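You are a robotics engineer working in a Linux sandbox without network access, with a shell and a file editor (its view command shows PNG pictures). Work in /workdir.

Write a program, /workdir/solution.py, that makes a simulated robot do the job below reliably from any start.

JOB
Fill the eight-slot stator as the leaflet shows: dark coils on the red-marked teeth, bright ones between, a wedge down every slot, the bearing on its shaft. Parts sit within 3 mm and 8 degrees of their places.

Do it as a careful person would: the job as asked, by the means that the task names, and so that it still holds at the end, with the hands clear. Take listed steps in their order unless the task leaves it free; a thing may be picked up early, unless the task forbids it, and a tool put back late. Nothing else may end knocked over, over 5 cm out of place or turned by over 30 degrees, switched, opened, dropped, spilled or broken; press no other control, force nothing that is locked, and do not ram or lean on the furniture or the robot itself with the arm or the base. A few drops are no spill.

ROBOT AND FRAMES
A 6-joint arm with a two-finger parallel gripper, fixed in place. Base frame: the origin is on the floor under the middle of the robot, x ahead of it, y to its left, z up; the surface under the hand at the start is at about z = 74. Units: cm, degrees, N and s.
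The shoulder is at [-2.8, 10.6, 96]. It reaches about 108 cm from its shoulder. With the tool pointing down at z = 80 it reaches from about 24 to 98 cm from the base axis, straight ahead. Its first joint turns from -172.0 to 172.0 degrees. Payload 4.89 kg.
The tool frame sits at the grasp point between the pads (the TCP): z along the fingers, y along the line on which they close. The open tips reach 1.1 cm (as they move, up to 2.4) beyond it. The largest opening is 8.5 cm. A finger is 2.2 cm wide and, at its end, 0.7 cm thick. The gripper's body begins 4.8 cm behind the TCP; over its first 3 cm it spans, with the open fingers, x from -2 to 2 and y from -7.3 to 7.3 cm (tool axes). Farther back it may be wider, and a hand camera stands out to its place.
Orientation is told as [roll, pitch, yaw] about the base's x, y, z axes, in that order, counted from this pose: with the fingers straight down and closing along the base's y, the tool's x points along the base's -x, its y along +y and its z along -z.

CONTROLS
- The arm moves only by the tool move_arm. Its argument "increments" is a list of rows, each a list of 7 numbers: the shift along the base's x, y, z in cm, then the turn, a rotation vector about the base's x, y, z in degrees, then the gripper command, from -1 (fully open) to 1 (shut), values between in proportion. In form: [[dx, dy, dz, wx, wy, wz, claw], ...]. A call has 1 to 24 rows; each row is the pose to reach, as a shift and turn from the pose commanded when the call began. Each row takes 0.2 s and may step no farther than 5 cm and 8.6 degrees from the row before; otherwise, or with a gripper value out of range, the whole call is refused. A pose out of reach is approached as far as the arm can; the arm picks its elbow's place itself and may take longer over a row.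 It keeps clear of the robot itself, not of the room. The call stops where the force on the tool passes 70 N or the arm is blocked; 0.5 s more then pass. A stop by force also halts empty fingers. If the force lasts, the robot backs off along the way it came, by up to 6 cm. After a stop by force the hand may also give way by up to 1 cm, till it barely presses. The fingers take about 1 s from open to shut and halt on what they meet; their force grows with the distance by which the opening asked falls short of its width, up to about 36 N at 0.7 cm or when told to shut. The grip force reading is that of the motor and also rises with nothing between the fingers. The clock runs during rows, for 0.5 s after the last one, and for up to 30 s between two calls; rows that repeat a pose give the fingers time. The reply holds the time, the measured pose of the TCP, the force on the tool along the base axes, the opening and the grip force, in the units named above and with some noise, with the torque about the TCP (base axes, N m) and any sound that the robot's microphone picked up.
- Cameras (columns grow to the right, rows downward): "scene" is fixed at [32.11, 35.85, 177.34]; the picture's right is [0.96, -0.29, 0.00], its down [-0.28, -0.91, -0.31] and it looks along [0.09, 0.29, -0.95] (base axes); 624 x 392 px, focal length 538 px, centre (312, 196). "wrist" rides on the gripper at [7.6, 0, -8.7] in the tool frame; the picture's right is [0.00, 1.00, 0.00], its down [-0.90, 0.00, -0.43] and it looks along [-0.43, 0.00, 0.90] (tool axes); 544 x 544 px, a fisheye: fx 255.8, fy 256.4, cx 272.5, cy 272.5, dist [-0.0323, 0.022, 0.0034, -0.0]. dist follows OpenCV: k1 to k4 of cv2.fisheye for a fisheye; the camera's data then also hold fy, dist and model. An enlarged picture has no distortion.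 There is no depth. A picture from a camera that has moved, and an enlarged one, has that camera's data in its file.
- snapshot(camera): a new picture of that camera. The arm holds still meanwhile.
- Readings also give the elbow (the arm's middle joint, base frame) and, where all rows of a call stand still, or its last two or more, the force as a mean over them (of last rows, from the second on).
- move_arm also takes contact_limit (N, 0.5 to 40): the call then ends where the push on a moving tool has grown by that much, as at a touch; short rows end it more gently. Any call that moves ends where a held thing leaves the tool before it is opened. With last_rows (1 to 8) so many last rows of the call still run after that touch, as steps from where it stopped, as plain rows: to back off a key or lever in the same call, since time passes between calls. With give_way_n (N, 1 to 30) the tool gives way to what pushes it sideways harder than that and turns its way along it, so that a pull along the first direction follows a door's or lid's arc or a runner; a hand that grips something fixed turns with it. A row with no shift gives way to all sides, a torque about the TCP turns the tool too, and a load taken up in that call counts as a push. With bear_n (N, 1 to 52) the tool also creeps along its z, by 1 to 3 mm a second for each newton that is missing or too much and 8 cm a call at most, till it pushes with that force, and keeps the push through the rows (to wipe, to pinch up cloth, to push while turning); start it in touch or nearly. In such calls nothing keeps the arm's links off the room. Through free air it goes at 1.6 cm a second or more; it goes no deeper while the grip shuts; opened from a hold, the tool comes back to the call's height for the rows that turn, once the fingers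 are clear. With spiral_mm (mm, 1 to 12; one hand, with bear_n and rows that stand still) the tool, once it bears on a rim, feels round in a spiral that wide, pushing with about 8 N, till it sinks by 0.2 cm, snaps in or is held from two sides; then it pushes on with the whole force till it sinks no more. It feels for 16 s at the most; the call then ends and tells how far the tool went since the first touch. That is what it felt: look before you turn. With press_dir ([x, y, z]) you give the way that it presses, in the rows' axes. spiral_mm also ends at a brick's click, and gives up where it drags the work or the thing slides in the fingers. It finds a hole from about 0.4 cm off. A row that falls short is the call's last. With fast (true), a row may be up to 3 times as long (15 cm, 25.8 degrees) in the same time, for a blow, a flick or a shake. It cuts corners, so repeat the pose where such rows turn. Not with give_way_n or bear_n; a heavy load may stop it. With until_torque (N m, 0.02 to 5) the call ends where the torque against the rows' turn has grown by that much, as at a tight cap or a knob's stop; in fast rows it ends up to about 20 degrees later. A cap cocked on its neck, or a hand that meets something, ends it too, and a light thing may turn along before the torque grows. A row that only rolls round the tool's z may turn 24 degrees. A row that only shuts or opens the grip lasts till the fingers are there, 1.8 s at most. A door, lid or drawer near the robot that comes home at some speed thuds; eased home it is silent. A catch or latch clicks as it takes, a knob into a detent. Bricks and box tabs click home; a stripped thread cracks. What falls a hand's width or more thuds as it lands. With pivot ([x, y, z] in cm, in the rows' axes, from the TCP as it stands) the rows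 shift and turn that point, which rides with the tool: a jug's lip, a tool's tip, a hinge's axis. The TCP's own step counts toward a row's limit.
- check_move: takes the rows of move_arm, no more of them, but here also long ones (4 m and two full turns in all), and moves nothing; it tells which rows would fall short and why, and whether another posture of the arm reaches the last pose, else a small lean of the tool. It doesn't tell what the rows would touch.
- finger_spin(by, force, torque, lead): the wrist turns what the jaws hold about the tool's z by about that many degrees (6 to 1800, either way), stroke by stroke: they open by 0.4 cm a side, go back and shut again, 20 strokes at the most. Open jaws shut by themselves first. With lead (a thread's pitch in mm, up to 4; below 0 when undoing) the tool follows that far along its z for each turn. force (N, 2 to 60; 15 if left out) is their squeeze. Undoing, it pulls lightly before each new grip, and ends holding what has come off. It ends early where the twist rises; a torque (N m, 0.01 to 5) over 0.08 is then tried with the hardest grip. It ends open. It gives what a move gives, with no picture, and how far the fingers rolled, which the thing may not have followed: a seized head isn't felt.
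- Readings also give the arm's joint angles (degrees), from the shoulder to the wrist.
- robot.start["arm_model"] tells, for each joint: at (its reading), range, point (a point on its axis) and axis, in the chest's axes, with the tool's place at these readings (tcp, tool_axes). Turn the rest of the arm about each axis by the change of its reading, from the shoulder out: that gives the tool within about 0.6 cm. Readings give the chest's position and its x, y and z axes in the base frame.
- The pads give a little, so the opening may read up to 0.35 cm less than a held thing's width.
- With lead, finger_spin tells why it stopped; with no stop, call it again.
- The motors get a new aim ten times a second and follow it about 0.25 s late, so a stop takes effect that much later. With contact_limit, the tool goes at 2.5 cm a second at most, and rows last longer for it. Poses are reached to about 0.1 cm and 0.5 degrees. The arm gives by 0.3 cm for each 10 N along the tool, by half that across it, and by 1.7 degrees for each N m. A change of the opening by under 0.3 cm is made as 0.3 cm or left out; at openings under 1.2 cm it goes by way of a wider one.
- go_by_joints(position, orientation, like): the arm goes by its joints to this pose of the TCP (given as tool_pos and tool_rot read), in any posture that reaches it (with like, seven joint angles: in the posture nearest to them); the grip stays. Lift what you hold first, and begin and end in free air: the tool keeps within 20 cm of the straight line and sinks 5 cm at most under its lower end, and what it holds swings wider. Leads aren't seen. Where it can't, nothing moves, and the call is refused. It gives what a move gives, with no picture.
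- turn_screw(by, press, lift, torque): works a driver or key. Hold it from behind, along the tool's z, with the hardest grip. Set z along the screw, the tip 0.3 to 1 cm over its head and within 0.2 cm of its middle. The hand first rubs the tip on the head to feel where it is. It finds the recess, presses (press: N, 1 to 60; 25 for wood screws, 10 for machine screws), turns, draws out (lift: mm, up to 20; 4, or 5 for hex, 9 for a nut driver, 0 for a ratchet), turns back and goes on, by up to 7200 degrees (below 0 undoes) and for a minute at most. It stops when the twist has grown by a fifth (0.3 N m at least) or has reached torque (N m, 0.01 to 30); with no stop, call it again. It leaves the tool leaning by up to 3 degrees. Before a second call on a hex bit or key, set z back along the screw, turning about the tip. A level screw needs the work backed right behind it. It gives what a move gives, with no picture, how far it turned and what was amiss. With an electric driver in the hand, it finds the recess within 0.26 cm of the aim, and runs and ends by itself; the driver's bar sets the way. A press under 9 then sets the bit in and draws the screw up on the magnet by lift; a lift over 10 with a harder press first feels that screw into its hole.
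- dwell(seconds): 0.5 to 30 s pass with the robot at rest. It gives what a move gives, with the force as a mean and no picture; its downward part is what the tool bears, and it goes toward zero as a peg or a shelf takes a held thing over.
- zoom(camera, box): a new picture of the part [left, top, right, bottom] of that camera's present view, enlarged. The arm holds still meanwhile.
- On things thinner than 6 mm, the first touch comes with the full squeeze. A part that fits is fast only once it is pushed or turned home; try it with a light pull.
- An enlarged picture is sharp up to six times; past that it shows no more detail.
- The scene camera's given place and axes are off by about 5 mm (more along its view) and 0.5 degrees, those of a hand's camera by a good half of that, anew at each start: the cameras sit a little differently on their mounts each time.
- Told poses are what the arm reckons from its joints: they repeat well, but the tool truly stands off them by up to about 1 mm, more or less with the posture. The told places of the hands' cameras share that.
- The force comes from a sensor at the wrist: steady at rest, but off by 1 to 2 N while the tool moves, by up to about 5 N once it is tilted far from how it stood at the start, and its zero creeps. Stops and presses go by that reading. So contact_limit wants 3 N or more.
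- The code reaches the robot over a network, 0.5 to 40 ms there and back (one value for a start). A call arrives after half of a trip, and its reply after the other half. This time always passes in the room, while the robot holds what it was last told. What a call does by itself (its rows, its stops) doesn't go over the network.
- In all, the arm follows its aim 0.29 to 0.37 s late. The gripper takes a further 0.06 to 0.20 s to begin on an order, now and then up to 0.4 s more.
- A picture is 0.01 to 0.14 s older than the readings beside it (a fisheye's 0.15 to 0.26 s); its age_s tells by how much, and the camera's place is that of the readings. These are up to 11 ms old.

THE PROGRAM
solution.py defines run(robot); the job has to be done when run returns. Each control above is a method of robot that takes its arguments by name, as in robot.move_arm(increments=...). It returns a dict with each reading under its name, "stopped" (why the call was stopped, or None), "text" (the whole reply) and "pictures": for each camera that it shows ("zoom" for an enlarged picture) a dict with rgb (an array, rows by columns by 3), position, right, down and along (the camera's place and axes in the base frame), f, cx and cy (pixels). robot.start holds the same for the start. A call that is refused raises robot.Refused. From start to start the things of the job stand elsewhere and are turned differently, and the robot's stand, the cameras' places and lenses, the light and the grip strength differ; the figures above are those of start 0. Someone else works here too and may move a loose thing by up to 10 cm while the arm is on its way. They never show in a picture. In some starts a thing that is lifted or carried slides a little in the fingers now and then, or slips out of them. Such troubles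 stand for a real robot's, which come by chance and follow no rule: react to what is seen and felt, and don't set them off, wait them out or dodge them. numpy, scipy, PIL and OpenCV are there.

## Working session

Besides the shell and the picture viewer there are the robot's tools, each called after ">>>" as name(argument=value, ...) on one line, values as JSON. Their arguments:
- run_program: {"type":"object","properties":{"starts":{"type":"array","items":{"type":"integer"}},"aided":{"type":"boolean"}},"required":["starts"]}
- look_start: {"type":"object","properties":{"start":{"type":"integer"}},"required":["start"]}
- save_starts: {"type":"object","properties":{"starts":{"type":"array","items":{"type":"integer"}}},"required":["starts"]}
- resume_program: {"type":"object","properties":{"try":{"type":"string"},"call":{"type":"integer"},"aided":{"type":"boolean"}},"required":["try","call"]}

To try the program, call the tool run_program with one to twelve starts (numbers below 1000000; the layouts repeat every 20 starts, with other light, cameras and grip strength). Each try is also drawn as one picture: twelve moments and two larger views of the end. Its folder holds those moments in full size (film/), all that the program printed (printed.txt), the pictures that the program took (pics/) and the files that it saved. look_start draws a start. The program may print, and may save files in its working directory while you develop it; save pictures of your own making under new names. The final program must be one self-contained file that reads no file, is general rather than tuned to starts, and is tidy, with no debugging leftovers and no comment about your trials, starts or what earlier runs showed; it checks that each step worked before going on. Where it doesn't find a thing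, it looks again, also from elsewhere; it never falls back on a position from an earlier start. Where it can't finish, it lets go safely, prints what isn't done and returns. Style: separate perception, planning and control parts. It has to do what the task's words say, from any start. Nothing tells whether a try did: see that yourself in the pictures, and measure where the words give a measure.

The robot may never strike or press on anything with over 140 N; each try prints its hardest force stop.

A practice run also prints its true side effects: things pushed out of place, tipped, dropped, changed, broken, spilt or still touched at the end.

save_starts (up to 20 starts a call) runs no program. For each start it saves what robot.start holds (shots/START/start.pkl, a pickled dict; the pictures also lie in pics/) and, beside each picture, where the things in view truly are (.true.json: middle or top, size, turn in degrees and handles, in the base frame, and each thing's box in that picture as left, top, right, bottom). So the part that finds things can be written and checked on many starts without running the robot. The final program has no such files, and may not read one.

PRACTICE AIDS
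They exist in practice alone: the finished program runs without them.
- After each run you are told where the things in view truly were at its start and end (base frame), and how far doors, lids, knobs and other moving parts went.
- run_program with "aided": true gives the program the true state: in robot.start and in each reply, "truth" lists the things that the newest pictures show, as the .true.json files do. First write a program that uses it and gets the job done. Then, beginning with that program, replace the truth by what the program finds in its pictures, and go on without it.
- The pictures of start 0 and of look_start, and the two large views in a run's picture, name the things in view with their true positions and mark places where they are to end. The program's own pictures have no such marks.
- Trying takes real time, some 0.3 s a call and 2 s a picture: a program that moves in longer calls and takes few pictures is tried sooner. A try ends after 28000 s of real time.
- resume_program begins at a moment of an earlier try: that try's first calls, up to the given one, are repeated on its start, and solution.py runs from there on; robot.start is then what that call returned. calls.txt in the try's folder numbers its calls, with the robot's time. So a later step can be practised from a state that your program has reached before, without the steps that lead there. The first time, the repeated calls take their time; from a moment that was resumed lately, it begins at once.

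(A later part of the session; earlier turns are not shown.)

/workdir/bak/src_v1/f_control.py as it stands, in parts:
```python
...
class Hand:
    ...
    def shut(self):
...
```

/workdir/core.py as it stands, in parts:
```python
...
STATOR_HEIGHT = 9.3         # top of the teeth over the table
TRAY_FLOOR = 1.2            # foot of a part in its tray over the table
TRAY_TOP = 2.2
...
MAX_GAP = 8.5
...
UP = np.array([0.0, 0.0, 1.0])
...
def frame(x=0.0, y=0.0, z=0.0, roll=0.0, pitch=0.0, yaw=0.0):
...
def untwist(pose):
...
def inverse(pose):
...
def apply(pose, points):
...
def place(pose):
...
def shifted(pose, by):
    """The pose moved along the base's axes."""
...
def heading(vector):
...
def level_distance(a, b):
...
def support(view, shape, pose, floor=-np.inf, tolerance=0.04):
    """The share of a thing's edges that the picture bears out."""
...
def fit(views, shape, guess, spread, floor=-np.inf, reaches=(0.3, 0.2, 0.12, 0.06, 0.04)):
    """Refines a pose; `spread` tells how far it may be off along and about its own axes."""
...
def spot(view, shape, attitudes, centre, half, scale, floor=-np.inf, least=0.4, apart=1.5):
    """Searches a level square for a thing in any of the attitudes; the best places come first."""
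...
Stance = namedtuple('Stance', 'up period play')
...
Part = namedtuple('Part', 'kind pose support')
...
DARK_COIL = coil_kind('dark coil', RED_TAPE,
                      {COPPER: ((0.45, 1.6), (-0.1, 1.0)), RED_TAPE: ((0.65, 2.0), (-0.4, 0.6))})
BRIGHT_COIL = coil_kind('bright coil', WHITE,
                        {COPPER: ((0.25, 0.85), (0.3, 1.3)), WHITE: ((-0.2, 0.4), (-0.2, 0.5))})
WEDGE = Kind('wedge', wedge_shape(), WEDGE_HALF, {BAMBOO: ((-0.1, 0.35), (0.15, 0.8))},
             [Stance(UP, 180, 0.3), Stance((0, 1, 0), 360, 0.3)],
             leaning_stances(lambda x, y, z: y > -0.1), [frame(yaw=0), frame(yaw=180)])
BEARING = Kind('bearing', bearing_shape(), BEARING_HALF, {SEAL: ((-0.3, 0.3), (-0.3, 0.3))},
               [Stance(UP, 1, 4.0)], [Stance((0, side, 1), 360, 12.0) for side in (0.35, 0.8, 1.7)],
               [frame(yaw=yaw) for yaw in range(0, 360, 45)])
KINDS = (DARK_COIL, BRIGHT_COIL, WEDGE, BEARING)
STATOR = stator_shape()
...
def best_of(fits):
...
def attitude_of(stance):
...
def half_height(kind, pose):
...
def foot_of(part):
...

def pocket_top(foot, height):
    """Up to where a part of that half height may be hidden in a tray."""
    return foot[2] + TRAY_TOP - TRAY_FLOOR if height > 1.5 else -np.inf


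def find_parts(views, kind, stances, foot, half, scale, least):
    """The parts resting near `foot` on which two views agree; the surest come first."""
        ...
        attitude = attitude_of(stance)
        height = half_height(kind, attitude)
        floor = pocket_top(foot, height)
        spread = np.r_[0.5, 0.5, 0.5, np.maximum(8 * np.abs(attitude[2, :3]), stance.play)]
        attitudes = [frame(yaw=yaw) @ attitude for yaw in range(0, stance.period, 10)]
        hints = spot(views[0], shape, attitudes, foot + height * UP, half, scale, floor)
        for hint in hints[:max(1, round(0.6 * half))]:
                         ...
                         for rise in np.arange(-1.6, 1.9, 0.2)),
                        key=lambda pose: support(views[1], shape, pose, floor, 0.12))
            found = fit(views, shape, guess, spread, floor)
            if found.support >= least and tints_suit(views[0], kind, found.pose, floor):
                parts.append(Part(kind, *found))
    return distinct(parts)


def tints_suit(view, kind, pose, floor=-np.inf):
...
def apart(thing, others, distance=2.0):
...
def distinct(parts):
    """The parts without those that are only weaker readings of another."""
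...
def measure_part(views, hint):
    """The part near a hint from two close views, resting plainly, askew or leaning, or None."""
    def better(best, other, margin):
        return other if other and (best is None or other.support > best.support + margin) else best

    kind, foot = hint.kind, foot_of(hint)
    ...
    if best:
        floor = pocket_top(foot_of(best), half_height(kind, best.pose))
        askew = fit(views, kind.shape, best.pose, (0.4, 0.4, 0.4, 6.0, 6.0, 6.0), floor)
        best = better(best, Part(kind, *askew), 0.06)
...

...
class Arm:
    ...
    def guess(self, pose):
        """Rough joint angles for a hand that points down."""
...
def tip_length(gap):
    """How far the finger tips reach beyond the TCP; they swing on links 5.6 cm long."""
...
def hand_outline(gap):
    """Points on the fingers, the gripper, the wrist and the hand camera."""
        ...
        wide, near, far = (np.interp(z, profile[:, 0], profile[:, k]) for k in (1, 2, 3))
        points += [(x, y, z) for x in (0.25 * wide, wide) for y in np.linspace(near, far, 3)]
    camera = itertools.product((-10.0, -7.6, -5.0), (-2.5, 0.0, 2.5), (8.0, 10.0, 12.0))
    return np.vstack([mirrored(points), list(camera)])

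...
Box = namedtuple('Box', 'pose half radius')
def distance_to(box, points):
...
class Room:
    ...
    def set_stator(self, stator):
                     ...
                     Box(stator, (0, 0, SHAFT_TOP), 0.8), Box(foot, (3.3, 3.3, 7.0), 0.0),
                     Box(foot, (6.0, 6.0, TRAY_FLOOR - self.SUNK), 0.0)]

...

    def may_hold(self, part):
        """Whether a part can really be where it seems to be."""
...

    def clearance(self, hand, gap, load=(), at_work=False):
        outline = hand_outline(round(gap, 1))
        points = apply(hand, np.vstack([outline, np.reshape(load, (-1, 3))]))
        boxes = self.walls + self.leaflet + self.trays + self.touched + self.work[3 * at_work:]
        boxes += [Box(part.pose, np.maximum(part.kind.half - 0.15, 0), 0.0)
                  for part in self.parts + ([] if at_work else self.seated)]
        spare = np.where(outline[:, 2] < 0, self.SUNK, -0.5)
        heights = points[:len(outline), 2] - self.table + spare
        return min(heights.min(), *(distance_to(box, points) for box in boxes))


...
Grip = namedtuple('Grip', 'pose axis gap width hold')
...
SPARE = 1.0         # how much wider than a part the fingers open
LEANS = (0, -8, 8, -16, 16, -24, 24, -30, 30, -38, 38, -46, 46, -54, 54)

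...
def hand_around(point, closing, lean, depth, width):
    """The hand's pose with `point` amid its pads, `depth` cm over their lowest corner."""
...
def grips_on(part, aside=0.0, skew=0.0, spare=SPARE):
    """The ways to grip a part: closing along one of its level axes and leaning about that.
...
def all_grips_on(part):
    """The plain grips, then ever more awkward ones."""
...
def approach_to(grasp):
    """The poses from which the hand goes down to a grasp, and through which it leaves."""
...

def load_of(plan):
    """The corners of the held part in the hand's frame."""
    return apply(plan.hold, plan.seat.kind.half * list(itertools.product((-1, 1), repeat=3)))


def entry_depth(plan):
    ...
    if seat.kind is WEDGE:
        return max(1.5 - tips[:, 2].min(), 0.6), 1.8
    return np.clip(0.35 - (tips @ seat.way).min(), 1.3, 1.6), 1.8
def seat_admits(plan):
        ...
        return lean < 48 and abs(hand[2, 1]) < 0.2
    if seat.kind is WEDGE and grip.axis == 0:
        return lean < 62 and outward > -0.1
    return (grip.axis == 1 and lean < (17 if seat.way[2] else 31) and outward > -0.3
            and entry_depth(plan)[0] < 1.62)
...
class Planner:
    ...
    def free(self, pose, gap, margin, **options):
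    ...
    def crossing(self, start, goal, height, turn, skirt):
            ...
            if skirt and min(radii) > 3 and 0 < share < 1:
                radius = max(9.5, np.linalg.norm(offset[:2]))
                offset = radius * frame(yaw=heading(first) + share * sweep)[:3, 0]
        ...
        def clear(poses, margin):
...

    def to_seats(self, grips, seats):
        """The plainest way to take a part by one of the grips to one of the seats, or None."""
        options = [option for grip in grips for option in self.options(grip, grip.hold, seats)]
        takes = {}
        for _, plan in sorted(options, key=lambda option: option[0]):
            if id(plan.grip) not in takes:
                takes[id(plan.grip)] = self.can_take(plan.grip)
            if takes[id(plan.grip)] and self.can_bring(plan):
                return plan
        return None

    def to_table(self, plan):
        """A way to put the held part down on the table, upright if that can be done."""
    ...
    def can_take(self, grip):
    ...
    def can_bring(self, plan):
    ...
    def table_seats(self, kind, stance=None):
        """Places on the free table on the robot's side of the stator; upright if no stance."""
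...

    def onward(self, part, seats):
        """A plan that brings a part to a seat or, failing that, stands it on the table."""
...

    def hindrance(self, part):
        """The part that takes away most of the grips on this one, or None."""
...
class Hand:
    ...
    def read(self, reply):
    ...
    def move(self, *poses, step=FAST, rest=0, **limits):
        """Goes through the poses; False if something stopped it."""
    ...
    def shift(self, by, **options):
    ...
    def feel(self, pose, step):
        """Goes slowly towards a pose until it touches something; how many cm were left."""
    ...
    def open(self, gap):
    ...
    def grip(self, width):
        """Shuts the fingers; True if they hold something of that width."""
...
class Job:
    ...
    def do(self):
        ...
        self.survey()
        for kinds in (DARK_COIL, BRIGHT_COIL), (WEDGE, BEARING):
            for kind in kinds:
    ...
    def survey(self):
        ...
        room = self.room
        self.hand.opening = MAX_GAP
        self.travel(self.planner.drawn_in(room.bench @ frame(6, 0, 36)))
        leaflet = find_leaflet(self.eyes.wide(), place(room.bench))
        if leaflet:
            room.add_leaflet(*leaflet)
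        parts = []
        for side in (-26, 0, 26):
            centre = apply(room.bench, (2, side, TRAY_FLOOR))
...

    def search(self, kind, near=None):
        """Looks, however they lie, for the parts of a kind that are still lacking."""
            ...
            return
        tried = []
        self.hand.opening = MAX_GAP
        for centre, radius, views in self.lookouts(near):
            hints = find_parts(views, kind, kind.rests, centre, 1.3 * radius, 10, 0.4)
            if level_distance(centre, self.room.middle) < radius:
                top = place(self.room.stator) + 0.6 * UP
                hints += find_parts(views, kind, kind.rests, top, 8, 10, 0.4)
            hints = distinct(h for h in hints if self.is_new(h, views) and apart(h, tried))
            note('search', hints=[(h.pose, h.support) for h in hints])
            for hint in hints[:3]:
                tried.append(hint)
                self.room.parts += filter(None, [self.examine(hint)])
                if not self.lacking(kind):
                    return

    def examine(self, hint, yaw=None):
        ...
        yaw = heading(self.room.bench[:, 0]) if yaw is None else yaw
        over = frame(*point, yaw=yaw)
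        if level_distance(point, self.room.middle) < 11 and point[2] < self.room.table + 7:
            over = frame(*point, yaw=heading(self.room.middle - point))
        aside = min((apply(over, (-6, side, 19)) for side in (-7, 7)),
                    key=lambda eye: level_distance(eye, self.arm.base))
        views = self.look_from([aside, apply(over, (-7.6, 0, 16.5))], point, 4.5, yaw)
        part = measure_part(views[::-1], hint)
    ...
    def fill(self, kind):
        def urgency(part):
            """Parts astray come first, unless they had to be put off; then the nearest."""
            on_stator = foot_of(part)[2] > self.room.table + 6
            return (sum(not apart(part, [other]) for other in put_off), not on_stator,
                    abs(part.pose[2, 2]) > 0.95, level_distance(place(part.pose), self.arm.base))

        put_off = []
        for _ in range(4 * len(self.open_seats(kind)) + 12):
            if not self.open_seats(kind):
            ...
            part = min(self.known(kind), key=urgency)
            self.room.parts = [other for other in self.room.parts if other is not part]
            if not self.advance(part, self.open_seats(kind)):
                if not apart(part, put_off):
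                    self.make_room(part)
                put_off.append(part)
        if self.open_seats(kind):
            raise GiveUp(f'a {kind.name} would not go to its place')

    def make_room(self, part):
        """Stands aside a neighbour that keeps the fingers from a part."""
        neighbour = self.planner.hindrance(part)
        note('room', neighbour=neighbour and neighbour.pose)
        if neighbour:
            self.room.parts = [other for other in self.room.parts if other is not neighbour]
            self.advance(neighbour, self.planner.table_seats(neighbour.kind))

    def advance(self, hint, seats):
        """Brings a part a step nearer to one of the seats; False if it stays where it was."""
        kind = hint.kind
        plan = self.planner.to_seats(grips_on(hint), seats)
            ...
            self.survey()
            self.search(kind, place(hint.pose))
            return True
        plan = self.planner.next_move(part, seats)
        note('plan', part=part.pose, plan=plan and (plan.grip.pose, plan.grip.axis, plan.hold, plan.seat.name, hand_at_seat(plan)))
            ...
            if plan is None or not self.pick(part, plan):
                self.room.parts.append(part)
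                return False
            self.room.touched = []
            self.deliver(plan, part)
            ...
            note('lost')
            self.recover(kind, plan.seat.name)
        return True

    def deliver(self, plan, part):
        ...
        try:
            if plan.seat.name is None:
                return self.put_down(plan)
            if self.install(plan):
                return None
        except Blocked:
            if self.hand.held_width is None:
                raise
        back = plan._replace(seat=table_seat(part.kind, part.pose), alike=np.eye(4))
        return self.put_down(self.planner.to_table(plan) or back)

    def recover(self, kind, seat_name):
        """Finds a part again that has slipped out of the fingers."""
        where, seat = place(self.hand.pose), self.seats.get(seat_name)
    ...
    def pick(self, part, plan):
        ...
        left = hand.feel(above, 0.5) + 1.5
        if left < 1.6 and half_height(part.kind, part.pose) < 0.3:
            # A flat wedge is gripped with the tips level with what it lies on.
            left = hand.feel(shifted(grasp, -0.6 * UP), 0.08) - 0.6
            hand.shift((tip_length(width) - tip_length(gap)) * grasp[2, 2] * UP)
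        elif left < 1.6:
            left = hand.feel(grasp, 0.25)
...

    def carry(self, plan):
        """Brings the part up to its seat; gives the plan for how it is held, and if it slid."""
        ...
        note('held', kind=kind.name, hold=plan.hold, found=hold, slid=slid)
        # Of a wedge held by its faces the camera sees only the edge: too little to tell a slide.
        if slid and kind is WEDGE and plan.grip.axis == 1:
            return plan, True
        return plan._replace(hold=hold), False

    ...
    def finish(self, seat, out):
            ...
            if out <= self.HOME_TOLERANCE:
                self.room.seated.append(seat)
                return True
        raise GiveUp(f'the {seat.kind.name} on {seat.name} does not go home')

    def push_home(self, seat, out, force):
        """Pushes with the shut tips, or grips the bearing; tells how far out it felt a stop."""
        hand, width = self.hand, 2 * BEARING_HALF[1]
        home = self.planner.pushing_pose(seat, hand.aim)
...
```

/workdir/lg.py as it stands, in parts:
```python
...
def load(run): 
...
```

View /workdir/pics/a.png

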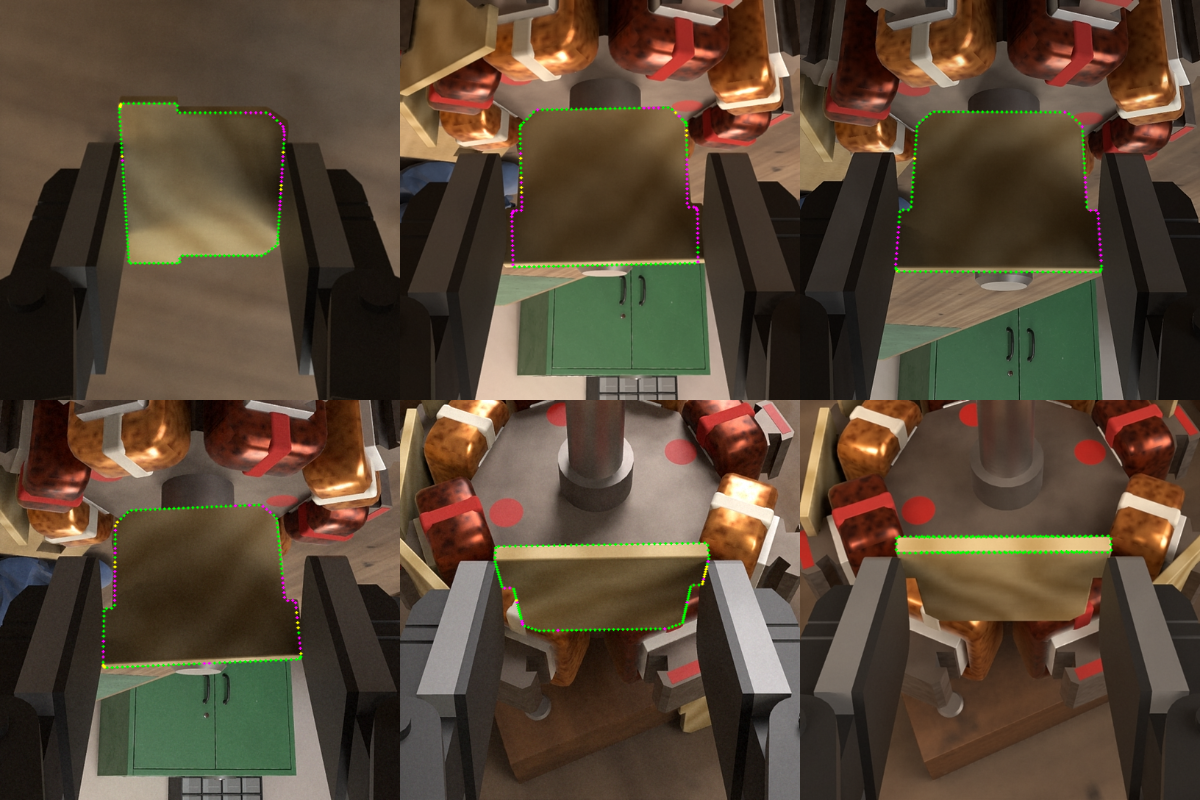

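```bash
cd /workdir; cp -r src bak/src_v4; cat > e1.py <<'E'
from ed import sub
sub('a_head.py', "TRAY_FLOOR = 1.2 ", "JIG_FOOT = (5.0, 5.0, 2.5)  # half width, half depth and height of the stator's stand\nTRAY_FLOOR = 1.2 ")

# ---- finding
sub('d_finding.py', """             [Stance(UP, 180, 0.3), Stance((0, 1, 0), 360, 0.3)],
""", """             [Stance(UP, 180, 0.3), Stance((1, 0, 0.117), 360, 0.3), Stance((0, 1, 0), 360, 0.3),
              Stance((0, 1e-6, -1), 180, 0.3)],
""")
sub('d_finding.py', '''def pocket_top(foot, height):
    """Up to where a part of that half height may be hidden in a tray."""
    return foot[2] + TRAY_TOP - TRAY_FLOOR if height > 1.5 else -np.inf
''', '''def pocket_top(kind, pose):
    """Up to where a part may be hidden in a tray."""
    height = half_height(kind, pose)
    return pose[2, 3] - height + TRAY_TOP - TRAY_FLOOR if height > 1.5 else -np.inf


def lies_flat(part):
    return part.kind is WEDGE and abs(part.pose[2, 1]) > 0.985
''')
sub('d_finding.py', '''        height = half_height(kind, attitude)
        floor = pocket_top(foot, height)
        spread =''', '''        middle = foot + half_height(kind, attitude) * UP
        floor = pocket_top(kind, shifted(attitude, middle))
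        spread =''')
sub('d_finding.py', "attitudes, foot + height * UP, half, scale, floor)", "attitudes, middle, half, scale, floor)")
sub('d_finding.py', '''                        key=lambda pose: support(views[1], shape, pose, floor, 0.12))
            found = fit(views, shape, guess, spread, floor)
            if found.support >= least and tints_suit(views[0], kind, found.pose, floor):
''', '''                        key=lambda at: support(views[1], shape, at, pocket_top(kind, at), 0.12))
            hidden = pocket_top(kind, guess)
            found = fit(views, shape, guess, spread, hidden)
            if (found.support >= least and found.pose[2, 3] > guess[2, 3] - 0.6
                    and tints_suit(views[0], kind, found.pose, hidden)):
''')
sub('d_finding.py', '''        return other if other and (best is None or other.support > best.support + margin) else best
''', '''        if other is None or best is None:
            return best or other
        both_flat = lies_flat(best) and lies_flat(other)
        return other if other.support > best.support + margin and not both_flat else best
''')
sub('d_finding.py', '''        floor = pocket_top(foot_of(best), half_height(kind, best.pose))
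''', '''        floor = pocket_top(kind, best.pose)
''')

# ---- planning
sub('e_planning.py', '''        points += [(x, y, z) for x in (0.25 * wide, wide) for y in np.linspace(near, far, 3)]
    camera = itertools.product((-10.0, -7.6, -5.0), (-2.5, 0.0, 2.5), (8.0, 10.0, 12.0))
''', '''        across = np.linspace(near, far, 6 if 4 < z < 8 else 3)
        points += [(x, y, z) for x in (0.25 * wide, wide) for y in across]
    camera = itertools.product(np.linspace(-10, -3, 7), np.linspace(-2.5, 2.5, 5), (8, 10, 12))
''')
sub('e_planning.py', "Box(foot, (6.0, 6.0, TRAY_FLOOR - self.SUNK), 0.0)]", "Box(foot, JIG_FOOT - self.SUNK * UP, 0.0)]")
sub('e_planning.py', '''    def clearance(self, hand, gap, load=(), at_work=False):
        outline = hand_outline(round(gap, 1))
        points = apply(hand, np.vstack([outline, np.reshape(load, (-1, 3))]))
        boxes = self.walls + self.leaflet + self.trays + self.touched + self.work[3 * at_work:]
        boxes += [Box(part.pose, np.maximum(part.kind.half - 0.15, 0), 0.0)
                  for part in self.parts + ([] if at_work else self.seated)]
        spare = np.where(outline[:, 2] < 0, self.SUNK, -0.5)
        heights = points[:len(outline), 2] - self.table + spare
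        return min(heights.min(), *(distance_to(box, points) for box in boxes))
''', '''    def is_on_stator(self, part):
        return foot_of(part)[2] > self.table + 6

    def distance(self, points, at_work=False):
        """How far the points are from all that stands on the table."""
        boxes = self.walls + self.leaflet + self.trays + self.touched + self.work[3 * at_work:]
        boxes += [Box(part.pose, np.maximum(part.kind.half - 0.15, 0), 0.0)
                  for part in self.parts + ([] if at_work else self.seated)]
        return min(distance_to(box, points) for box in boxes)

    def clearance(self, hand, gap, load=(), at_work=False):
        outline = hand_outline(round(gap, 1))
        points = apply(hand, np.vstack([outline, np.reshape(load, (-1, 3))]))
        spare = np.where(outline[:, 2] < 0, self.SUNK, -0.5)
        heights = points[:len(outline), 2] - self.table + spare
        return min(heights.min(), self.distance(points, at_work))
''')
sub('e_planning.py', '''    if seat.kind is WEDGE and grip.axis == 0:
        return lean < 62 and outward > -0.1
''', '')
sub('e_planning.py', "return max(1.5 - tips[:, 2].min(), 0.6), 1.8", "return max(1.5 - tips[:, 2].min(), 0.6), 1.72")
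sub('e_planning.py', "radius = max(9.5, ", "radius = max(11.5, ")
sub('e_planning.py', '''def load_of(plan):
    """The corners of the held part in the hand's frame."""
    return apply(plan.hold, plan.seat.kind.half * list(itertools.product((-1, 1), repeat=3)))
''', '''def corners_of(kind, pose):
    return apply(pose, kind.half * list(itertools.product((-1, 1), repeat=3)))


def load_of(plan):
    """The corners of the held part in the hand's frame."""
    return corners_of(plan.seat.kind, plan.hold)
''')
sub('e_planning.py', '''    def to_seats(self, grips, seats):
        """The plainest way to take a part by one of the grips to one of the seats, or None."""
        options = [option for grip in grips for option in self.options(grip, grip.hold, seats)]
        takes = {}
        for _, plan in sorted(options, key=lambda option: option[0]):
            if id(plan.grip) not in takes:
                takes[id(plan.grip)] = self.can_take(plan.grip)
            if takes[id(plan.grip)] and self.can_bring(plan):
                return plan
        return None
''', '''    def to_seats(self, grips, seats, suits=bool):
        """The plainest way to take a part by one of the grips to a seat that suits, or None."""
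        def once(test, thing):
            if id(thing) not in verdicts:
                verdicts[id(thing)] = test(thing)
            return verdicts[id(thing)]

        verdicts = {}
        options = [option for grip in grips for option in self.options(grip, grip.hold, seats)]
        for _, plan in sorted(options, key=lambda option: option[0]):
            if once(self.can_take, plan.grip) and self.can_bring(plan) and once(suits, plan.seat):
                return plan
        return None
''')
s=open('src/e_planning.py').read()
a=s.index('    def onward(self, part, seats):'); b=s.index('    def hindrance(self, part):')
s=s[:a]+'''    def by_table(self, kind, grips, seats, stances):
        """A plan that lays a part on the table in the first stance from which it can go on."""
        def leads_on(spot, handier):
            again = list(grips_on(Part(kind, spot.pose, 1.0)))
            return self.to_seats(again, seats) or self.by_table(kind, again, seats, handier)

        for rank, stance in enumerate(stances):
            plan = self.to_seats(grips, self.table_seats(kind, stance),
                                 functools.partial(leads_on, handier=stances[:rank]))
            if plan:
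                return plan
        return None

    def next_move(self, part, seats):
        """A plan that brings a part to a seat or, failing that, to the free table; or None."""
        kind, grips = part.kind, list(grips_on(part))
        # A wedge only slides into its grooves if it stood square when it was gripped.
        square = kind is not WEDGE or abs(part.pose[2, 0]) < 0.1 and not self.room.is_on_stator(part)
        plan = (square and self.to_seats(grips, seats)
                or self.by_table(kind, grips, seats, kind.rests))
        if plan is None:
            grips = list(itertools.islice(filter(self.can_take, all_grips_on(part)), 12))
            plan = self.by_table(kind, grips, seats, kind.rests)
        return plan

    def drag(self, part):
        """A pose for the shut tips on top of a part and a shift into the open, or None."""
        def openness(way):
            end = (place(part.pose) + DRAG * way) * (1, 1, 0)
            return min(8.0, self.room.distance(end + np.outer(self.room.table + np.arange(12), UP)))

        corners = corners_of(part.kind, part.pose)
        top = corners[corners[:, 2] > corners[:, 2].max() - 0.7]
        middle = place(part.pose) + 0.3 * UP
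        snug = min(self.room.distance([middle]), 1.5) - 0.1
        ways = [frame(yaw=yaw)[:3, 0] for yaw in range(0, 360, 20)]
        for way in sorted(ways, key=openness, reverse=True)[:9]:
            if self.room.distance(middle + np.outer(np.arange(0, DRAG, 0.5), way)) < snug:
                continue
            for lean, share, turn in itertools.product(LEANS, (0, 0.6), (90, -90)):
                point = top.mean(0) + share * ((top - top.mean(0)) @ way).max() * way
                pose = hand_around(point, apply(frame(yaw=turn), way), lean, 0.05, 0.0)
                if (pose[:3, 2] @ way > -0.1 and self.can_take(Grip(pose, 1, 0.0, 0.0, None))
                        and all(self.free(shifted(pose, far * way), 0.0, 0.3)
                                for far in np.linspace(0, DRAG, 5))):
                    return pose, DRAG * way
        return None

'''+s[b:]
open('src/e_planning.py','w').write(s)
sub('e_planning.py', "LEANS = (0,", "DRAG = 5.5          # how far a part that cannot be gripped is drawn along\nLEANS = (0,")

# ---- job
sub('g_job.py', '''        tried = []
        self.hand.opening = MAX_GAP
        for centre, radius, views in self.lookouts(near):
            hints = find_parts(views, kind, kind.rests, centre, 1.3 * radius, 10, 0.4)
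            if level_distance(centre, self.room.middle) < radius:
                top = place(self.room.stator) + 0.6 * UP
                hints += find_parts(views, kind, kind.rests, top, 8, 10, 0.4)
            hints = distinct(h for h in hints if self.is_new(h, views) and apart(h, tried))
            note('search', hints=[(h.pose, h.support) for h in hints])
            for hint in hints[:3]:
                tried.append(hint)
                self.room.parts += filter(None, [self.examine(hint)])
                if not self.lacking(kind):
                    return
''', '''        self.hand.opening = MAX_GAP
        for hint in self.hints(kind, near):
            if self.is_new(hint):
                self.room.parts += filter(None, [self.examine(hint)])
            if not self.lacking(kind):
                return
''')
sub('g_job.py', '''    def search(self, kind, near=None):''', '''    def hints(self, kind, near):
        """What looks like a part: the clear cases at each lookout, the doubtful ones last."""
        given, doubtful = [], []
        for centre, radius, views in self.lookouts(near):
            found = find_parts(views, kind, kind.rests, centre, 1.3 * radius, 10, 0.35)
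            if level_distance(centre, self.room.middle) < radius:
                top = place(self.room.stator) + 0.6 * UP
                found += find_parts(views, kind, kind.rests, top, 8, 10, 0.35)
            found = distinct(h for h in found if self.is_new(h, views) and apart(h, given, 1.0))
            note('search', hints=[(h.pose, h.support) for h in found])
            doubtful += found
            for hint in found:
                if hint.support > 0.65:
                    given.append(hint)
                    yield hint
        yield from distinct(h for h in doubtful if apart(h, given, 1.0))[:14]

    def search(self, kind, near=None):''')
sub('g_job.py', '''        over = frame(*point, yaw=yaw)
        if level_distance(point, self.room.middle) < 11 and point[2] < self.room.table + 7:
            over = frame(*point, yaw=heading(self.room.middle - point))
''', '''        over = frame(*point, yaw=yaw)
        radius = level_distance(point, self.room.middle)
        if radius < 11 and not self.room.is_on_stator(hint):
            over = frame(*point, yaw=heading(self.room.middle - point))
            over = over @ frame(-1.5 * np.clip(7.0 - radius, 0, 3))
''')
sub('g_job.py', '''            on_stator = foot_of(part)[2] > self.room.table + 6
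            return (sum(not apart(part, [other]) for other in put_off), not on_stator,
                    abs(part.pose[2, 2]) > 0.95, level_distance(place(part.pose), self.arm.base))

        put_off = []
        for _ in range(4 * len(self.open_seats(kind)) + 12):''', '''            return (failures(part), not self.room.is_on_stator(part), part.pose[2, 2] ** 2 > 0.9,
                    level_distance(place(part.pose), self.arm.base))

        def failures(part):
            return sum(not apart(part, [other], 1.0) for other in put_off)

        put_off = []
        for _ in range(5 * len(self.open_seats(kind)) + 20):''')
sub('g_job.py', '''            self.room.parts = [other for other in self.room.parts if other is not part]
            if not self.advance(part, self.open_seats(kind)):
                if not apart(part, put_off):
                    self.make_room(part)
                put_off.append(part)
''', '''            if failures(part) > 6:
                break
            self.room.forget(part)
            stuck = self.advance(part, self.open_seats(kind))
            if stuck:
                if failures(stuck):
                    self.make_room(stuck, failures(stuck))
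                put_off.append(stuck)
''')
sub('g_job.py', '''    def make_room(self, part):
        """Stands aside a neighbour that keeps the fingers from a part."""
        neighbour = self.planner.hindrance(part)
        note('room', neighbour=neighbour and neighbour.pose)
        if neighbour:
            self.room.parts = [other for other in self.room.parts if other is not neighbour]
            self.advance(neighbour, self.planner.table_seats(neighbour.kind))

    def advance(self, hint, seats):
        """Brings a part a step nearer to one of the seats; False if it stays where it was."""
''', '''    def make_room(self, part, failures):
        """Stands aside a neighbour that keeps the fingers from a part, or drags the part clear."""
        neighbour = failures % 2 and self.planner.hindrance(part)
        note('room', neighbour=neighbour and neighbour.pose)
        if neighbour:
            self.room.forget(neighbour)
            self.advance(neighbour, self.planner.table_seats(neighbour.kind))
            return
        self.room.forget(part)
        self.room.touched = []
        drag = self.planner.drag(part)
        note('drag', drag=drag)
        if drag is None:
            self.room.parts.append(part)
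            return
        self.drag(*drag)
        self.search(part.kind, place(part.pose) + drag[1])

    def advance(self, hint, seats):
        """Brings a part a step nearer to one of the seats; gives it back if it stays put."""
''')
sub('g_job.py', '''            self.search(kind, place(hint.pose))
            return True
''', '''            self.search(kind, place(hint.pose))
            return None
''')
sub('g_job.py', '''                self.room.parts.append(part)
                return False
            self.room.touched = []''', '''                self.room.parts.append(part)
                return part
            self.room.touched = []''')
sub('g_job.py', '''            self.recover(kind, plan.seat.name)
        return True
''', '''            self.recover(kind, plan.seat.name)
        return None
''')
sub('g_job.py', '''            if plan.seat.name is None:
                return self.put_down(plan)
            if self.install(plan):
                return None
''', '''            if plan.seat.name is None:
                self.put_down(plan)
                return
            if self.install(plan):
                return
''')
sub('g_job.py', '''        return self.put_down(self.planner.to_table(plan) or back)
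''', '''        self.put_down(self.planner.to_table(plan) or back)
        if part.kind is WEDGE:
            self.review(COILS)
''')
sub('g_job.py', "for kinds in (DARK_COIL, BRIGHT_COIL), (WEDGE, BEARING):", "for kinds in COILS, (WEDGE, BEARING):")
sub('d_finding.py', "KINDS = (DARK_COIL, BRIGHT_COIL, WEDGE, BEARING)", "COILS = (DARK_COIL, BRIGHT_COIL)\nKINDS = (*COILS, WEDGE, BEARING)")
sub('e_planning.py', '''    def may_hold(self, part):''', '''    def forget(self, part):
        self.parts = [other for other in self.parts if other is not part]

    def may_hold(self, part):''')
sub('g_job.py', '''        if left < 1.6 and half_height(part.kind, part.pose) < 0.3:
            # A flat wedge is gripped with the tips level with what it lies on.
            left = hand.feel(shifted(grasp, -0.6 * UP), 0.08) - 0.6
            hand.shift((tip_length(width) - tip_length(gap)) * grasp[2, 2] * UP)
''', '''        if left < 1.6 and lies_flat(part):
            # The tips have to slide on what the wedge lies on, and they grow longer as they shut.
            left = hand.feel(shifted(grasp, -0.6 * UP), 0.08) - 0.6
            hand.shift(((tip_length(width) - tip_length(gap)) * grasp[2, 2] - 0.1) * UP)
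''')
sub('g_job.py', '''        # Of a wedge held by its faces the camera sees only the edge: too little to tell a slide.
        if slid and kind is WEDGE and plan.grip.axis == 1:
            return plan, True
''', '''        # One view of a thin wedge tells that it has slid, but not how it sits now.
        if kind is WEDGE and (slid or plan.grip.axis != 1):
            return plan, slid
''')
sub('g_job.py', '''    def carry(self, plan):''', '''    def drag(self, pose, shift):
        """Sets the shut tips lightly on a part and draws it along."""
        hand = self.hand
        ready, above = approach_to(pose)
        hand.opening = 0.0
        self.travel(ready)
        if hand.feel(above, 0.5) < 0.1:
            hand.feel(shifted(pose, -0.8 * UP), 0.1)
            hand.shift(-0.12 * UP)
            hand.shift(shift, step=0.5, contact_limit=12.0)
        hand.move(*approach_to(hand.aim)[::-1], step=1.0)

    def carry(self, plan):''')
sub('g_job.py', '''                self.room.seated.append(seat)
                return True
        raise GiveUp''', '''                self.room.seated.append(seat)
                return True
            if seat.kind is WEDGE and force > 5 and out > 1.0:
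                # It is cocked or beside its grooves, so it has to be taken out again.
                self.room.parts.append(Part(WEDGE, shifted(seat.pose, out * UP), 1.0))
                return True
        raise GiveUp''')
E
python3 e1.py && sh build.sh && cat build.sh ed.py && python3 -c "
from core import *
for s in WEDGE.rests: print(attitude_of(s)[2,:3].round(3))
print(len(hand_outline(1.3)))"
```

```text
cd /workdir; (cat src/[a-g]_*.py; echo; echo 'def note(*a,**k): pass') > core.py; cat src/[a-z]_*.py > solution.py
def sub(path, old, new):
    path='src/'+path; s=open(path).read(); assert s.count(old)==1,(path,old,s.count(old)); open(path,'w').write(s.replace(old,new))
[0. 0. 1.]
[0.993 0.    0.116]
[0. 1. 0.]
[ 0.  0. -1.]
633
```

```bash
cd /workdir; nproc; cat > t27.py <<'E'
from t23 import *
from multiprocessing import Pool
import time
def job(a):
    run,i=a; d,L=load(run); e=L[i]; B=bench(run); pics=e['pics'][-2:]
    views=[view(d,L,n) for n in pics][::-1]; t=time.time()
    p=measure_part(views,Part(WEDGE,e['was'],1))
    old=e['found'][0][1] if e['found'] else 0
    if p is None: return f"{run[9:]} {e['call']} old {old:.2f} None"
    tr=[np.linalg.norm(np.array(x['centre'])-place(p.pose)) for x in e['truth'] if 'wedge' in x['name']]
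    q=B@p.pose
    return f"{run[9:]} {e['call']} old {old:.2f} new {p.support:.2f} at {place(q).round(1).tolist()} up {q[2,:3].round(2).tolist()} e{min(tr+[9]):.1f} {time.time()-t:.0f}s"
jobs=[]
for s in (1,3,9,13,16):
    run=f'021_start{s}'; d,L=load(run); seen=[]
    for i,e in enumerate(L):
        if e['tag']=='examine' and e['kind']=='wedge':
            q=bench(run)@e['was']
            if abs(q[2,3]-2.8)<0.5 and q[1,3]<-14 and abs(q[2,2])>0.97: continue
            if any(np.linalg.norm(place(q)-x)<0.7 for x in seen): continue
            seen.append(place(q)); jobs.append((run,i))
print(len(jobs))
with Pool(6) as P: R=P.map(job,jobs,1)
print(sum('None' in r for r in R),'None; of which old>0.55:',[r for r in R if 'None' in r and float(r.split()[3])>0.55])
for r in R:
    if 'None' not in r: print(r)
E
OMP_NUM_THREADS=1 timeout 570 python3 t27.py
```

```text
2
118
```

```bash
cd /workdir; pkill -f t27.py; sed -i 's/with Pool(6) as P: R=P.map(job,jobs,1)/with Pool(2) as P:\n    R=[]\n    for r in P.imap(job,jobs): R.append(r); print(r,file=open("t27.out","a"))/' t27.py; sed -i "s/            seen.append(place(q)); jobs/            if not e['found'] or e['found'][0][1]<0.5: continue\n            seen.append(place(q)); jobs/" t27.py; rm -f t27.out; OMP_NUM_THREADS=1 timeout 560 python3 t27.py | head -1; grep -c . t27.out; cut -c1-110 t27.out
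```

```text
95
95
1 696 old 0.91 new 0.91 at [15.6, -3.4, 0.2] up [0.0, 1.0, -0.01] e0.2 1s
1 719 old 0.87 new 0.77 at [-15.9, -6.1, 0.1] up [-0.0, 1.0, -0.0] e0.3 1s
1 751 old 0.97 new 0.97 at [-15.8, -6.3, 1.6] up [0.0, -0.0, 1.0] e0.3 1s
1 860 old 0.88 new 0.67 at [-8.9, -20.2, 0.2] up [-0.01, 1.0, -0.0] e0.2 16s
1 986 old 0.91 new 0.91 at [-8.3, -22.2, 0.1] up [-0.0, 1.0, 0.01] e0.2 1s
1 1048 old 0.95 new 0.95 at [-9.5, 0.0, 0.1] up [-0.0, 1.0, 0.0] e0.2 1s
1 1121 old 0.99 new 0.98 at [-5.3, 10.0, 1.9] up [-0.0, 0.0, -1.0] e9.0 1s
3 671 old 0.81 new 0.67 at [5.7, -6.6, 0.2] up [-0.0, 1.0, 0.0] e0.1 16s
3 824 old 1.00 new 1.00 at [-2.7, 5.4, 1.6] up [-0.01, 0.12, 0.99] e0.2 1s
3 847 old 0.95 new 0.91 at [-1.4, -26.0, 3.1] up [-0.4, -0.0, 0.92] e0.1 12s
3 908 old 0.74 new 0.74 at [6.2, -9.7, 0.2] up [-0.0, 1.0, -0.0] e0.2 16s
3 930 old 0.94 new 0.94 at [-11.7, -2.6, 0.0] up [0.0, 1.0, -0.0] e0.1 1s
3 954 old 0.88 new 0.82 at [-16.0, -5.7, 0.1] up [0.0, 1.0, -0.01] e0.1 1s
3 1002 old 1.00 new 0.92 at [5.5, -16.0, 2.8] up [-0.0, 0.0, 1.0] e0.1 13s
3 1006 old 1.00 new 0.53 at [16.6, -11.1, 0.3] up [-0.18, 0.76, -0.63] e9.0 13s
3 1014 old 0.84 new 0.67 at [12.1, 16.4, 0.2] up [0.0, 1.0, -0.0] e0.1 16s
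3 1035 old 0.93 new 0.93 at [-17.1, -6.1, 0.2] up [0.0, 1.0, 0.01] e0.1 1s
3 1150 old 1.00 new 1.00 at [-2.7, 5.4, 1.6] up [0.0, 0.11, 0.99] e0.2 1s
3 1171 old 0.87 new 0.70 at [11.3, 2.5, 0.2] up [0.0, 1.0, -0.0] e0.1 16s
3 1238 old 0.88 new 0.88 at [16.0, 6.1, 0.1] up [-0.0, 1.0, -0.01] e0.2 1s
3 1816 old 0.87 new 0.87 at [-9.9, 7.8, 0.1] up [-0.0, 1.0, -0.0] e0.1 1s
3 1859 old 0.97 new 0.97 at [2.9, 6.6, 1.8] up [0.99, -0.0, 0.12] e0.1 1s
9 581 old 0.65 None
9 585 old 0.83 new 0.53 at [11.9, -13.2, 1.9] up [-0.9, 0.4, -0.16] e7.1 13s
9 607 old 0.53 new 0.53 at [6.2, -15.1, 2.5] up [-0.79, 0.34, -0.51] e1.2 13s
9 611 old 1.00 None
9 627 old 0.63 None
9 705 old 0.86 new 0.86 at [12.3, -14.7, 1.3] up [-0.0, 1.0, 0.0] e0.1 1s
9 824 old 0.83 new 0.83 at [-16.1, -5.1, 0.1] up [-0.0, 1.0, -0.01] e0.1 1s
9 948 old 0.86 new 0.70 at [6.1, -9.8, 0.1] up [-0.0, 1.0, 0.0] e0.1 16s
9 1033 old 1.00 new 1.00 at [-16.1, -5.3, 1.6] up [0.0, -0.0, 1.0] e0.1 1s
9 1102 old 0.91 new 0.93 at [-13.5, -6.4, 1.5] up [-0.0, -0.0, -1.0] e9.0 1s
9 1169 old 0.61 new 0.52 at [13.7, -11.1, 0.5] up [0.05, 0.95, -0.31] e9.0 16s
9 1191 old 0.90 new 0.82 at [7.6, -10.3, 0.1] up [-0.0, 1.0, 0.01] e9.0 1s
9 1217 old 1.00 new 0.84 at [5.1, -1.9, 8.7] up [0.01, -0.0, 1.0] e9.0 1s
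9 1221 old 1.00 new 0.57 at [16.9, -13.6, -0.2] up [0.04, 0.7, 0.71] e9.0 17s
9 1225 old 0.50 None
9 1237 old 0.53 None
9 1249 old 0.92 new 0.92 at [2.9, -28.5, 2.4] up [-0.0, 1.0, 0.0] e9.0 2s
9 1379 old 0.89 new 0.77 at [-24.4, -2.8, 0.0] up [0.0, 1.0, 0.0] e9.0 2s
9 1414 old 0.97 new 0.97 at [-31.9, 1.8, 0.0] up [-0.0, 1.0, 0.0] e9.0 2s
9 1435 old 0.88 new 0.88 at [-24.8, -1.5, 0.1] up [0.0, 1.0, 0.01] e9.0 2s
9 1493 old 0.86 new 0.79 at [5.0, 10.1, -0.1] up [-0.0, 1.0, 0.0] e9.0 2s
9 1574 old 0.92 new 0.67 at [1.9, 5.2, 8.8] up [-0.04, 0.09, -1.0] e9.0 18s
9 1582 old 0.93 new 0.51 at [2.9, -2.5, 11.2] up [0.99, -0.0, 0.11] e9.0 17s
9 1616 old 0.83 new 0.57 at [17.0, -11.4, -0.2] up [-0.03, 0.58, 0.82] e9.0 17s
9 1628 old 0.62 None
9 1632 old 0.99 new 0.85 at [5.1, -1.9, 8.7] up [-0.02, 0.0, 1.0] e9.0 16s
9 1658 old 0.83 new 0.73 at [2.7, -5.1, 8.8] up [0.0, 0.19, -0.98] e9.0 17s
9 1670 old 0.58 None
9 1674 old 0.54 None
9 1693 old 0.66 new 0.54 at [-2.8, -32.1, 1.0] up [0.01, 0.61, 0.79] e9.0 15s
9 1715 old 0.75 new 0.60 at [-1.1, -32.7, 0.2] up [0.95, -0.3, 0.09] e9.0 14s
9 1741 old 0.79 new 0.63 at [16.5, -9.6, -0.5] up [0.0, -0.0, -1.0] e9.0 12s
9 1771 old 0.50 None
9 1784 old 0.77 new 0.74 at [-0.2, 5.8, 2.0] up [-0.22, -0.01, -0.98] e9.0 11s
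9 1788 old 1.00 new 0.99 at [-0.4, 5.9, 1.8] up [0.99, -0.01, 0.13] e9.0 1s
9 1898 old 0.91 new 0.91 at [-5.6, 10.1, 0.1] up [-0.0, 1.0, 0.0] e9.0 1s
13 649 old 0.83 new 1.00 at [-0.9, -26.0, 3.1] up [-0.4, -0.02, 0.92] e0.2 12s
13 653 old 0.94 new 0.94 at [-1.0, -26.1, 3.2] up [-0.39, -0.02, 0.92] e0.1 10s
16 707 old 0.86 new 0.77 at [7.5, -9.1, -0.1] up [-0.0, 1.0, -0.0] e0.3 1s
16 732 old 0.87 new 0.72 at [-15.8, -5.0, 0.2] up [0.0, 1.0, -0.0] e0.1 13s
16 791 old 0.97 new 0.94 at [5.7, 2.4, 9.0] up [0.09, 0.44, 0.9] e0.7 13s
16 799 old 0.57 None
16 825 old 0.50 None
16 851 old 0.65 new 0.55 at [13.8, -9.7, -0.5] up [-0.0, -0.0, 1.0] e9.0 14s
16 855 old 0.58 new 0.52 at [16.3, -11.3, 0.7] up [-0.09, 0.77, -0.64] e9.0 15s
16 881 old 1.00 new 0.52 at [16.3, -11.3, 0.6] up [-0.04, 0.8, -0.6] e9.0 14s
16 897 old 0.68 new 0.66 at [4.6, 2.1, 11.2] up [0.86, 0.43, -0.26] e2.4 13s
16 901 old 1.00 new 0.96 at [5.6, 2.5, 8.9] up [0.91, 0.39, -0.11] e0.7 14s
16 923 old 0.67 new 0.56 at [16.3, -11.3, 0.6] up [-0.12, 0.77, -0.62] e9.0 13s
16 955 old 0.76 new 0.76 at [5.2, 2.2, 8.8] up [-0.07, -0.12, 0.99] e0.2 1s
16 989 old 0.89 new 0.89 at [1.4, -28.5, 2.3] up [0.0, 1.0, 0.0] e0.1 1s
16 1039 old 0.92 new 0.83 at [-16.8, -18.5, 0.1] up [0.0, 1.0, 0.01] e0.1 1s
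16 1055 old 0.84 new 0.84 at [-13.3, 3.6, 0.1] up [-0.0, 1.0, 0.0] e0.1 1s
16 1422 old 0.93 new 0.93 at [-7.6, 9.6, 0.1] up [0.0, 1.0, 0.0] e0.1 1s
16 1631 old 0.85 new 0.85 at [10.5, 5.9, 0.2] up [-0.0, 1.0, 0.0] e0.0 1s
16 1786 old 0.87 new 0.73 at [14.8, -7.5, 0.1] up [-0.0, 1.0, -0.0] e0.1 13s
16 1862 old 0.58 new 0.57 at [5.7, -14.5, 0.5] up [-0.94, -0.35, 0.02] e9.0 13s
16 1874 old 0.86 new 0.79 at [5.3, -1.9, 9.1] up [-0.0, 0.2, -0.98] e0.4 13s
16 1878 old 0.60 None
16 1904 old 0.53 None
16 1912 old 0.60 new 0.55 at [-3.8, 14.9, 2.6] up [0.1, 0.37, -0.92] e9.0 11s
16 1920 old 0.64 new 0.50 at [3.8, -1.9, 11.1] up [0.0, 0.0, -1.0] e2.6 11s
16 1924 old 0.98 new 0.70 at [5.1, -2.0, 9.0] up [0.09, -0.1, 0.99] e0.2 10s
16 1942 old 0.59 new 0.53 at [-2.7, 15.0, 1.3] up [0.03, 0.77, 0.63] e9.0 13s
16 1953 old 0.51 new 0.51 at [-3.6, -14.5, 1.0] up [-0.95, 0.31, -0.01] e9.0 14s
16 1991 old 1.00 new 1.00 at [9.2, -27.3, 1.3] up [-0.65, 0.76, -0.0] e0.1 16s
16 1995 old 0.54 new 0.54 at [-3.0, 32.5, 0.6] up [-0.94, 0.34, -0.02] e9.0 16s
16 2036 old 0.51 new 0.41 at [-2.5, -33.7, 0.7] up [-0.0, -0.0, 1.0] e8.3 16s
16 2048 old 0.99 new 0.83 at [4.9, -2.0, 8.9] up [-0.0, -0.0, 1.0] e0.1 1s
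16 2052 old 0.54 None
16 2064 old 0.77 new 0.81 at [5.4, -30.9, 3.2] up [0.29, 0.35, 0.89] e0.4 16s
16 2182 old 0.83 new 0.83 at [10.0, -12.6, 0.7] up [-0.25, 0.97, 0.04] e0.2 1s
16 2265 old 0.94 new 0.94 at [-2.4, -13.2, 2.4] up [-0.0, 1.0, -0.0] e0.1 1s
```

```bash
cd /workdir; cat > t28.py <<'E'
from t23 import *
ims=[]
for run,c in (('021_start1',860),('021_start3',1171),('021_start3',1014)):
    d,L=load(run); e=[e for e in L if e['tag']=='examine' and e['call']==c][0]
    views=[view(d,L,n) for n in e['pics'][-2:]][::-1]
    p=best_of(find_parts(views,WEDGE,WEDGE.rests[2:3],foot_of(Part(WEDGE,e['was'],1)),2.0,16,0.4))
    print(p.support,[round(support(v,WEDGE.shape,p.pose),2) for v in views],[round(fit([v],WEDGE.shape,p.pose,(0.2,0.2,0.2,.3,2,.3))[1],2) for v in views], [untwist(inverse(p.pose)@fit([v],WEDGE.shape,p.pose,(0.2,0.01,0.2,.3,2,.3))[0]).round(2) for v in views])
    for v in views: ims.append(draw(v,WEDGE.shape,p.pose)[100:444,100:444])
mont([cv2.resize(i,(520,520),interpolation=cv2.INTER_CUBIC) for i in ims[::2]+ims[1::2]],'pics/a.png',3)
E
python3 t28.py
```

```text
0.6720766777318253 [0.74, 0.54] [0.76, 0.86] [array([ 0.  ,  0.  ,  0.01, -0.04, -0.13,  0.  ]), array([ 0.04, -0.  , -0.01,  0.05, -0.23, -0.13])]
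0.7021231283605238 [0.68, 0.68] [0.79, 0.72] [array([-0.  , -0.  , -0.  ,  0.04,  0.02,  0.18]), array([ 0.  , -0.  ,  0.03,  0.  ,  0.02, -0.08])]
0.6651987709240259 [0.66, 0.62] [0.68, 0.68] [array([-0.01, -0.  ,  0.01,  0.04,  0.06,  0.18]), array([ 0.02, -0.  , -0.  ,  0.03, -0.11, -0.16])]
```

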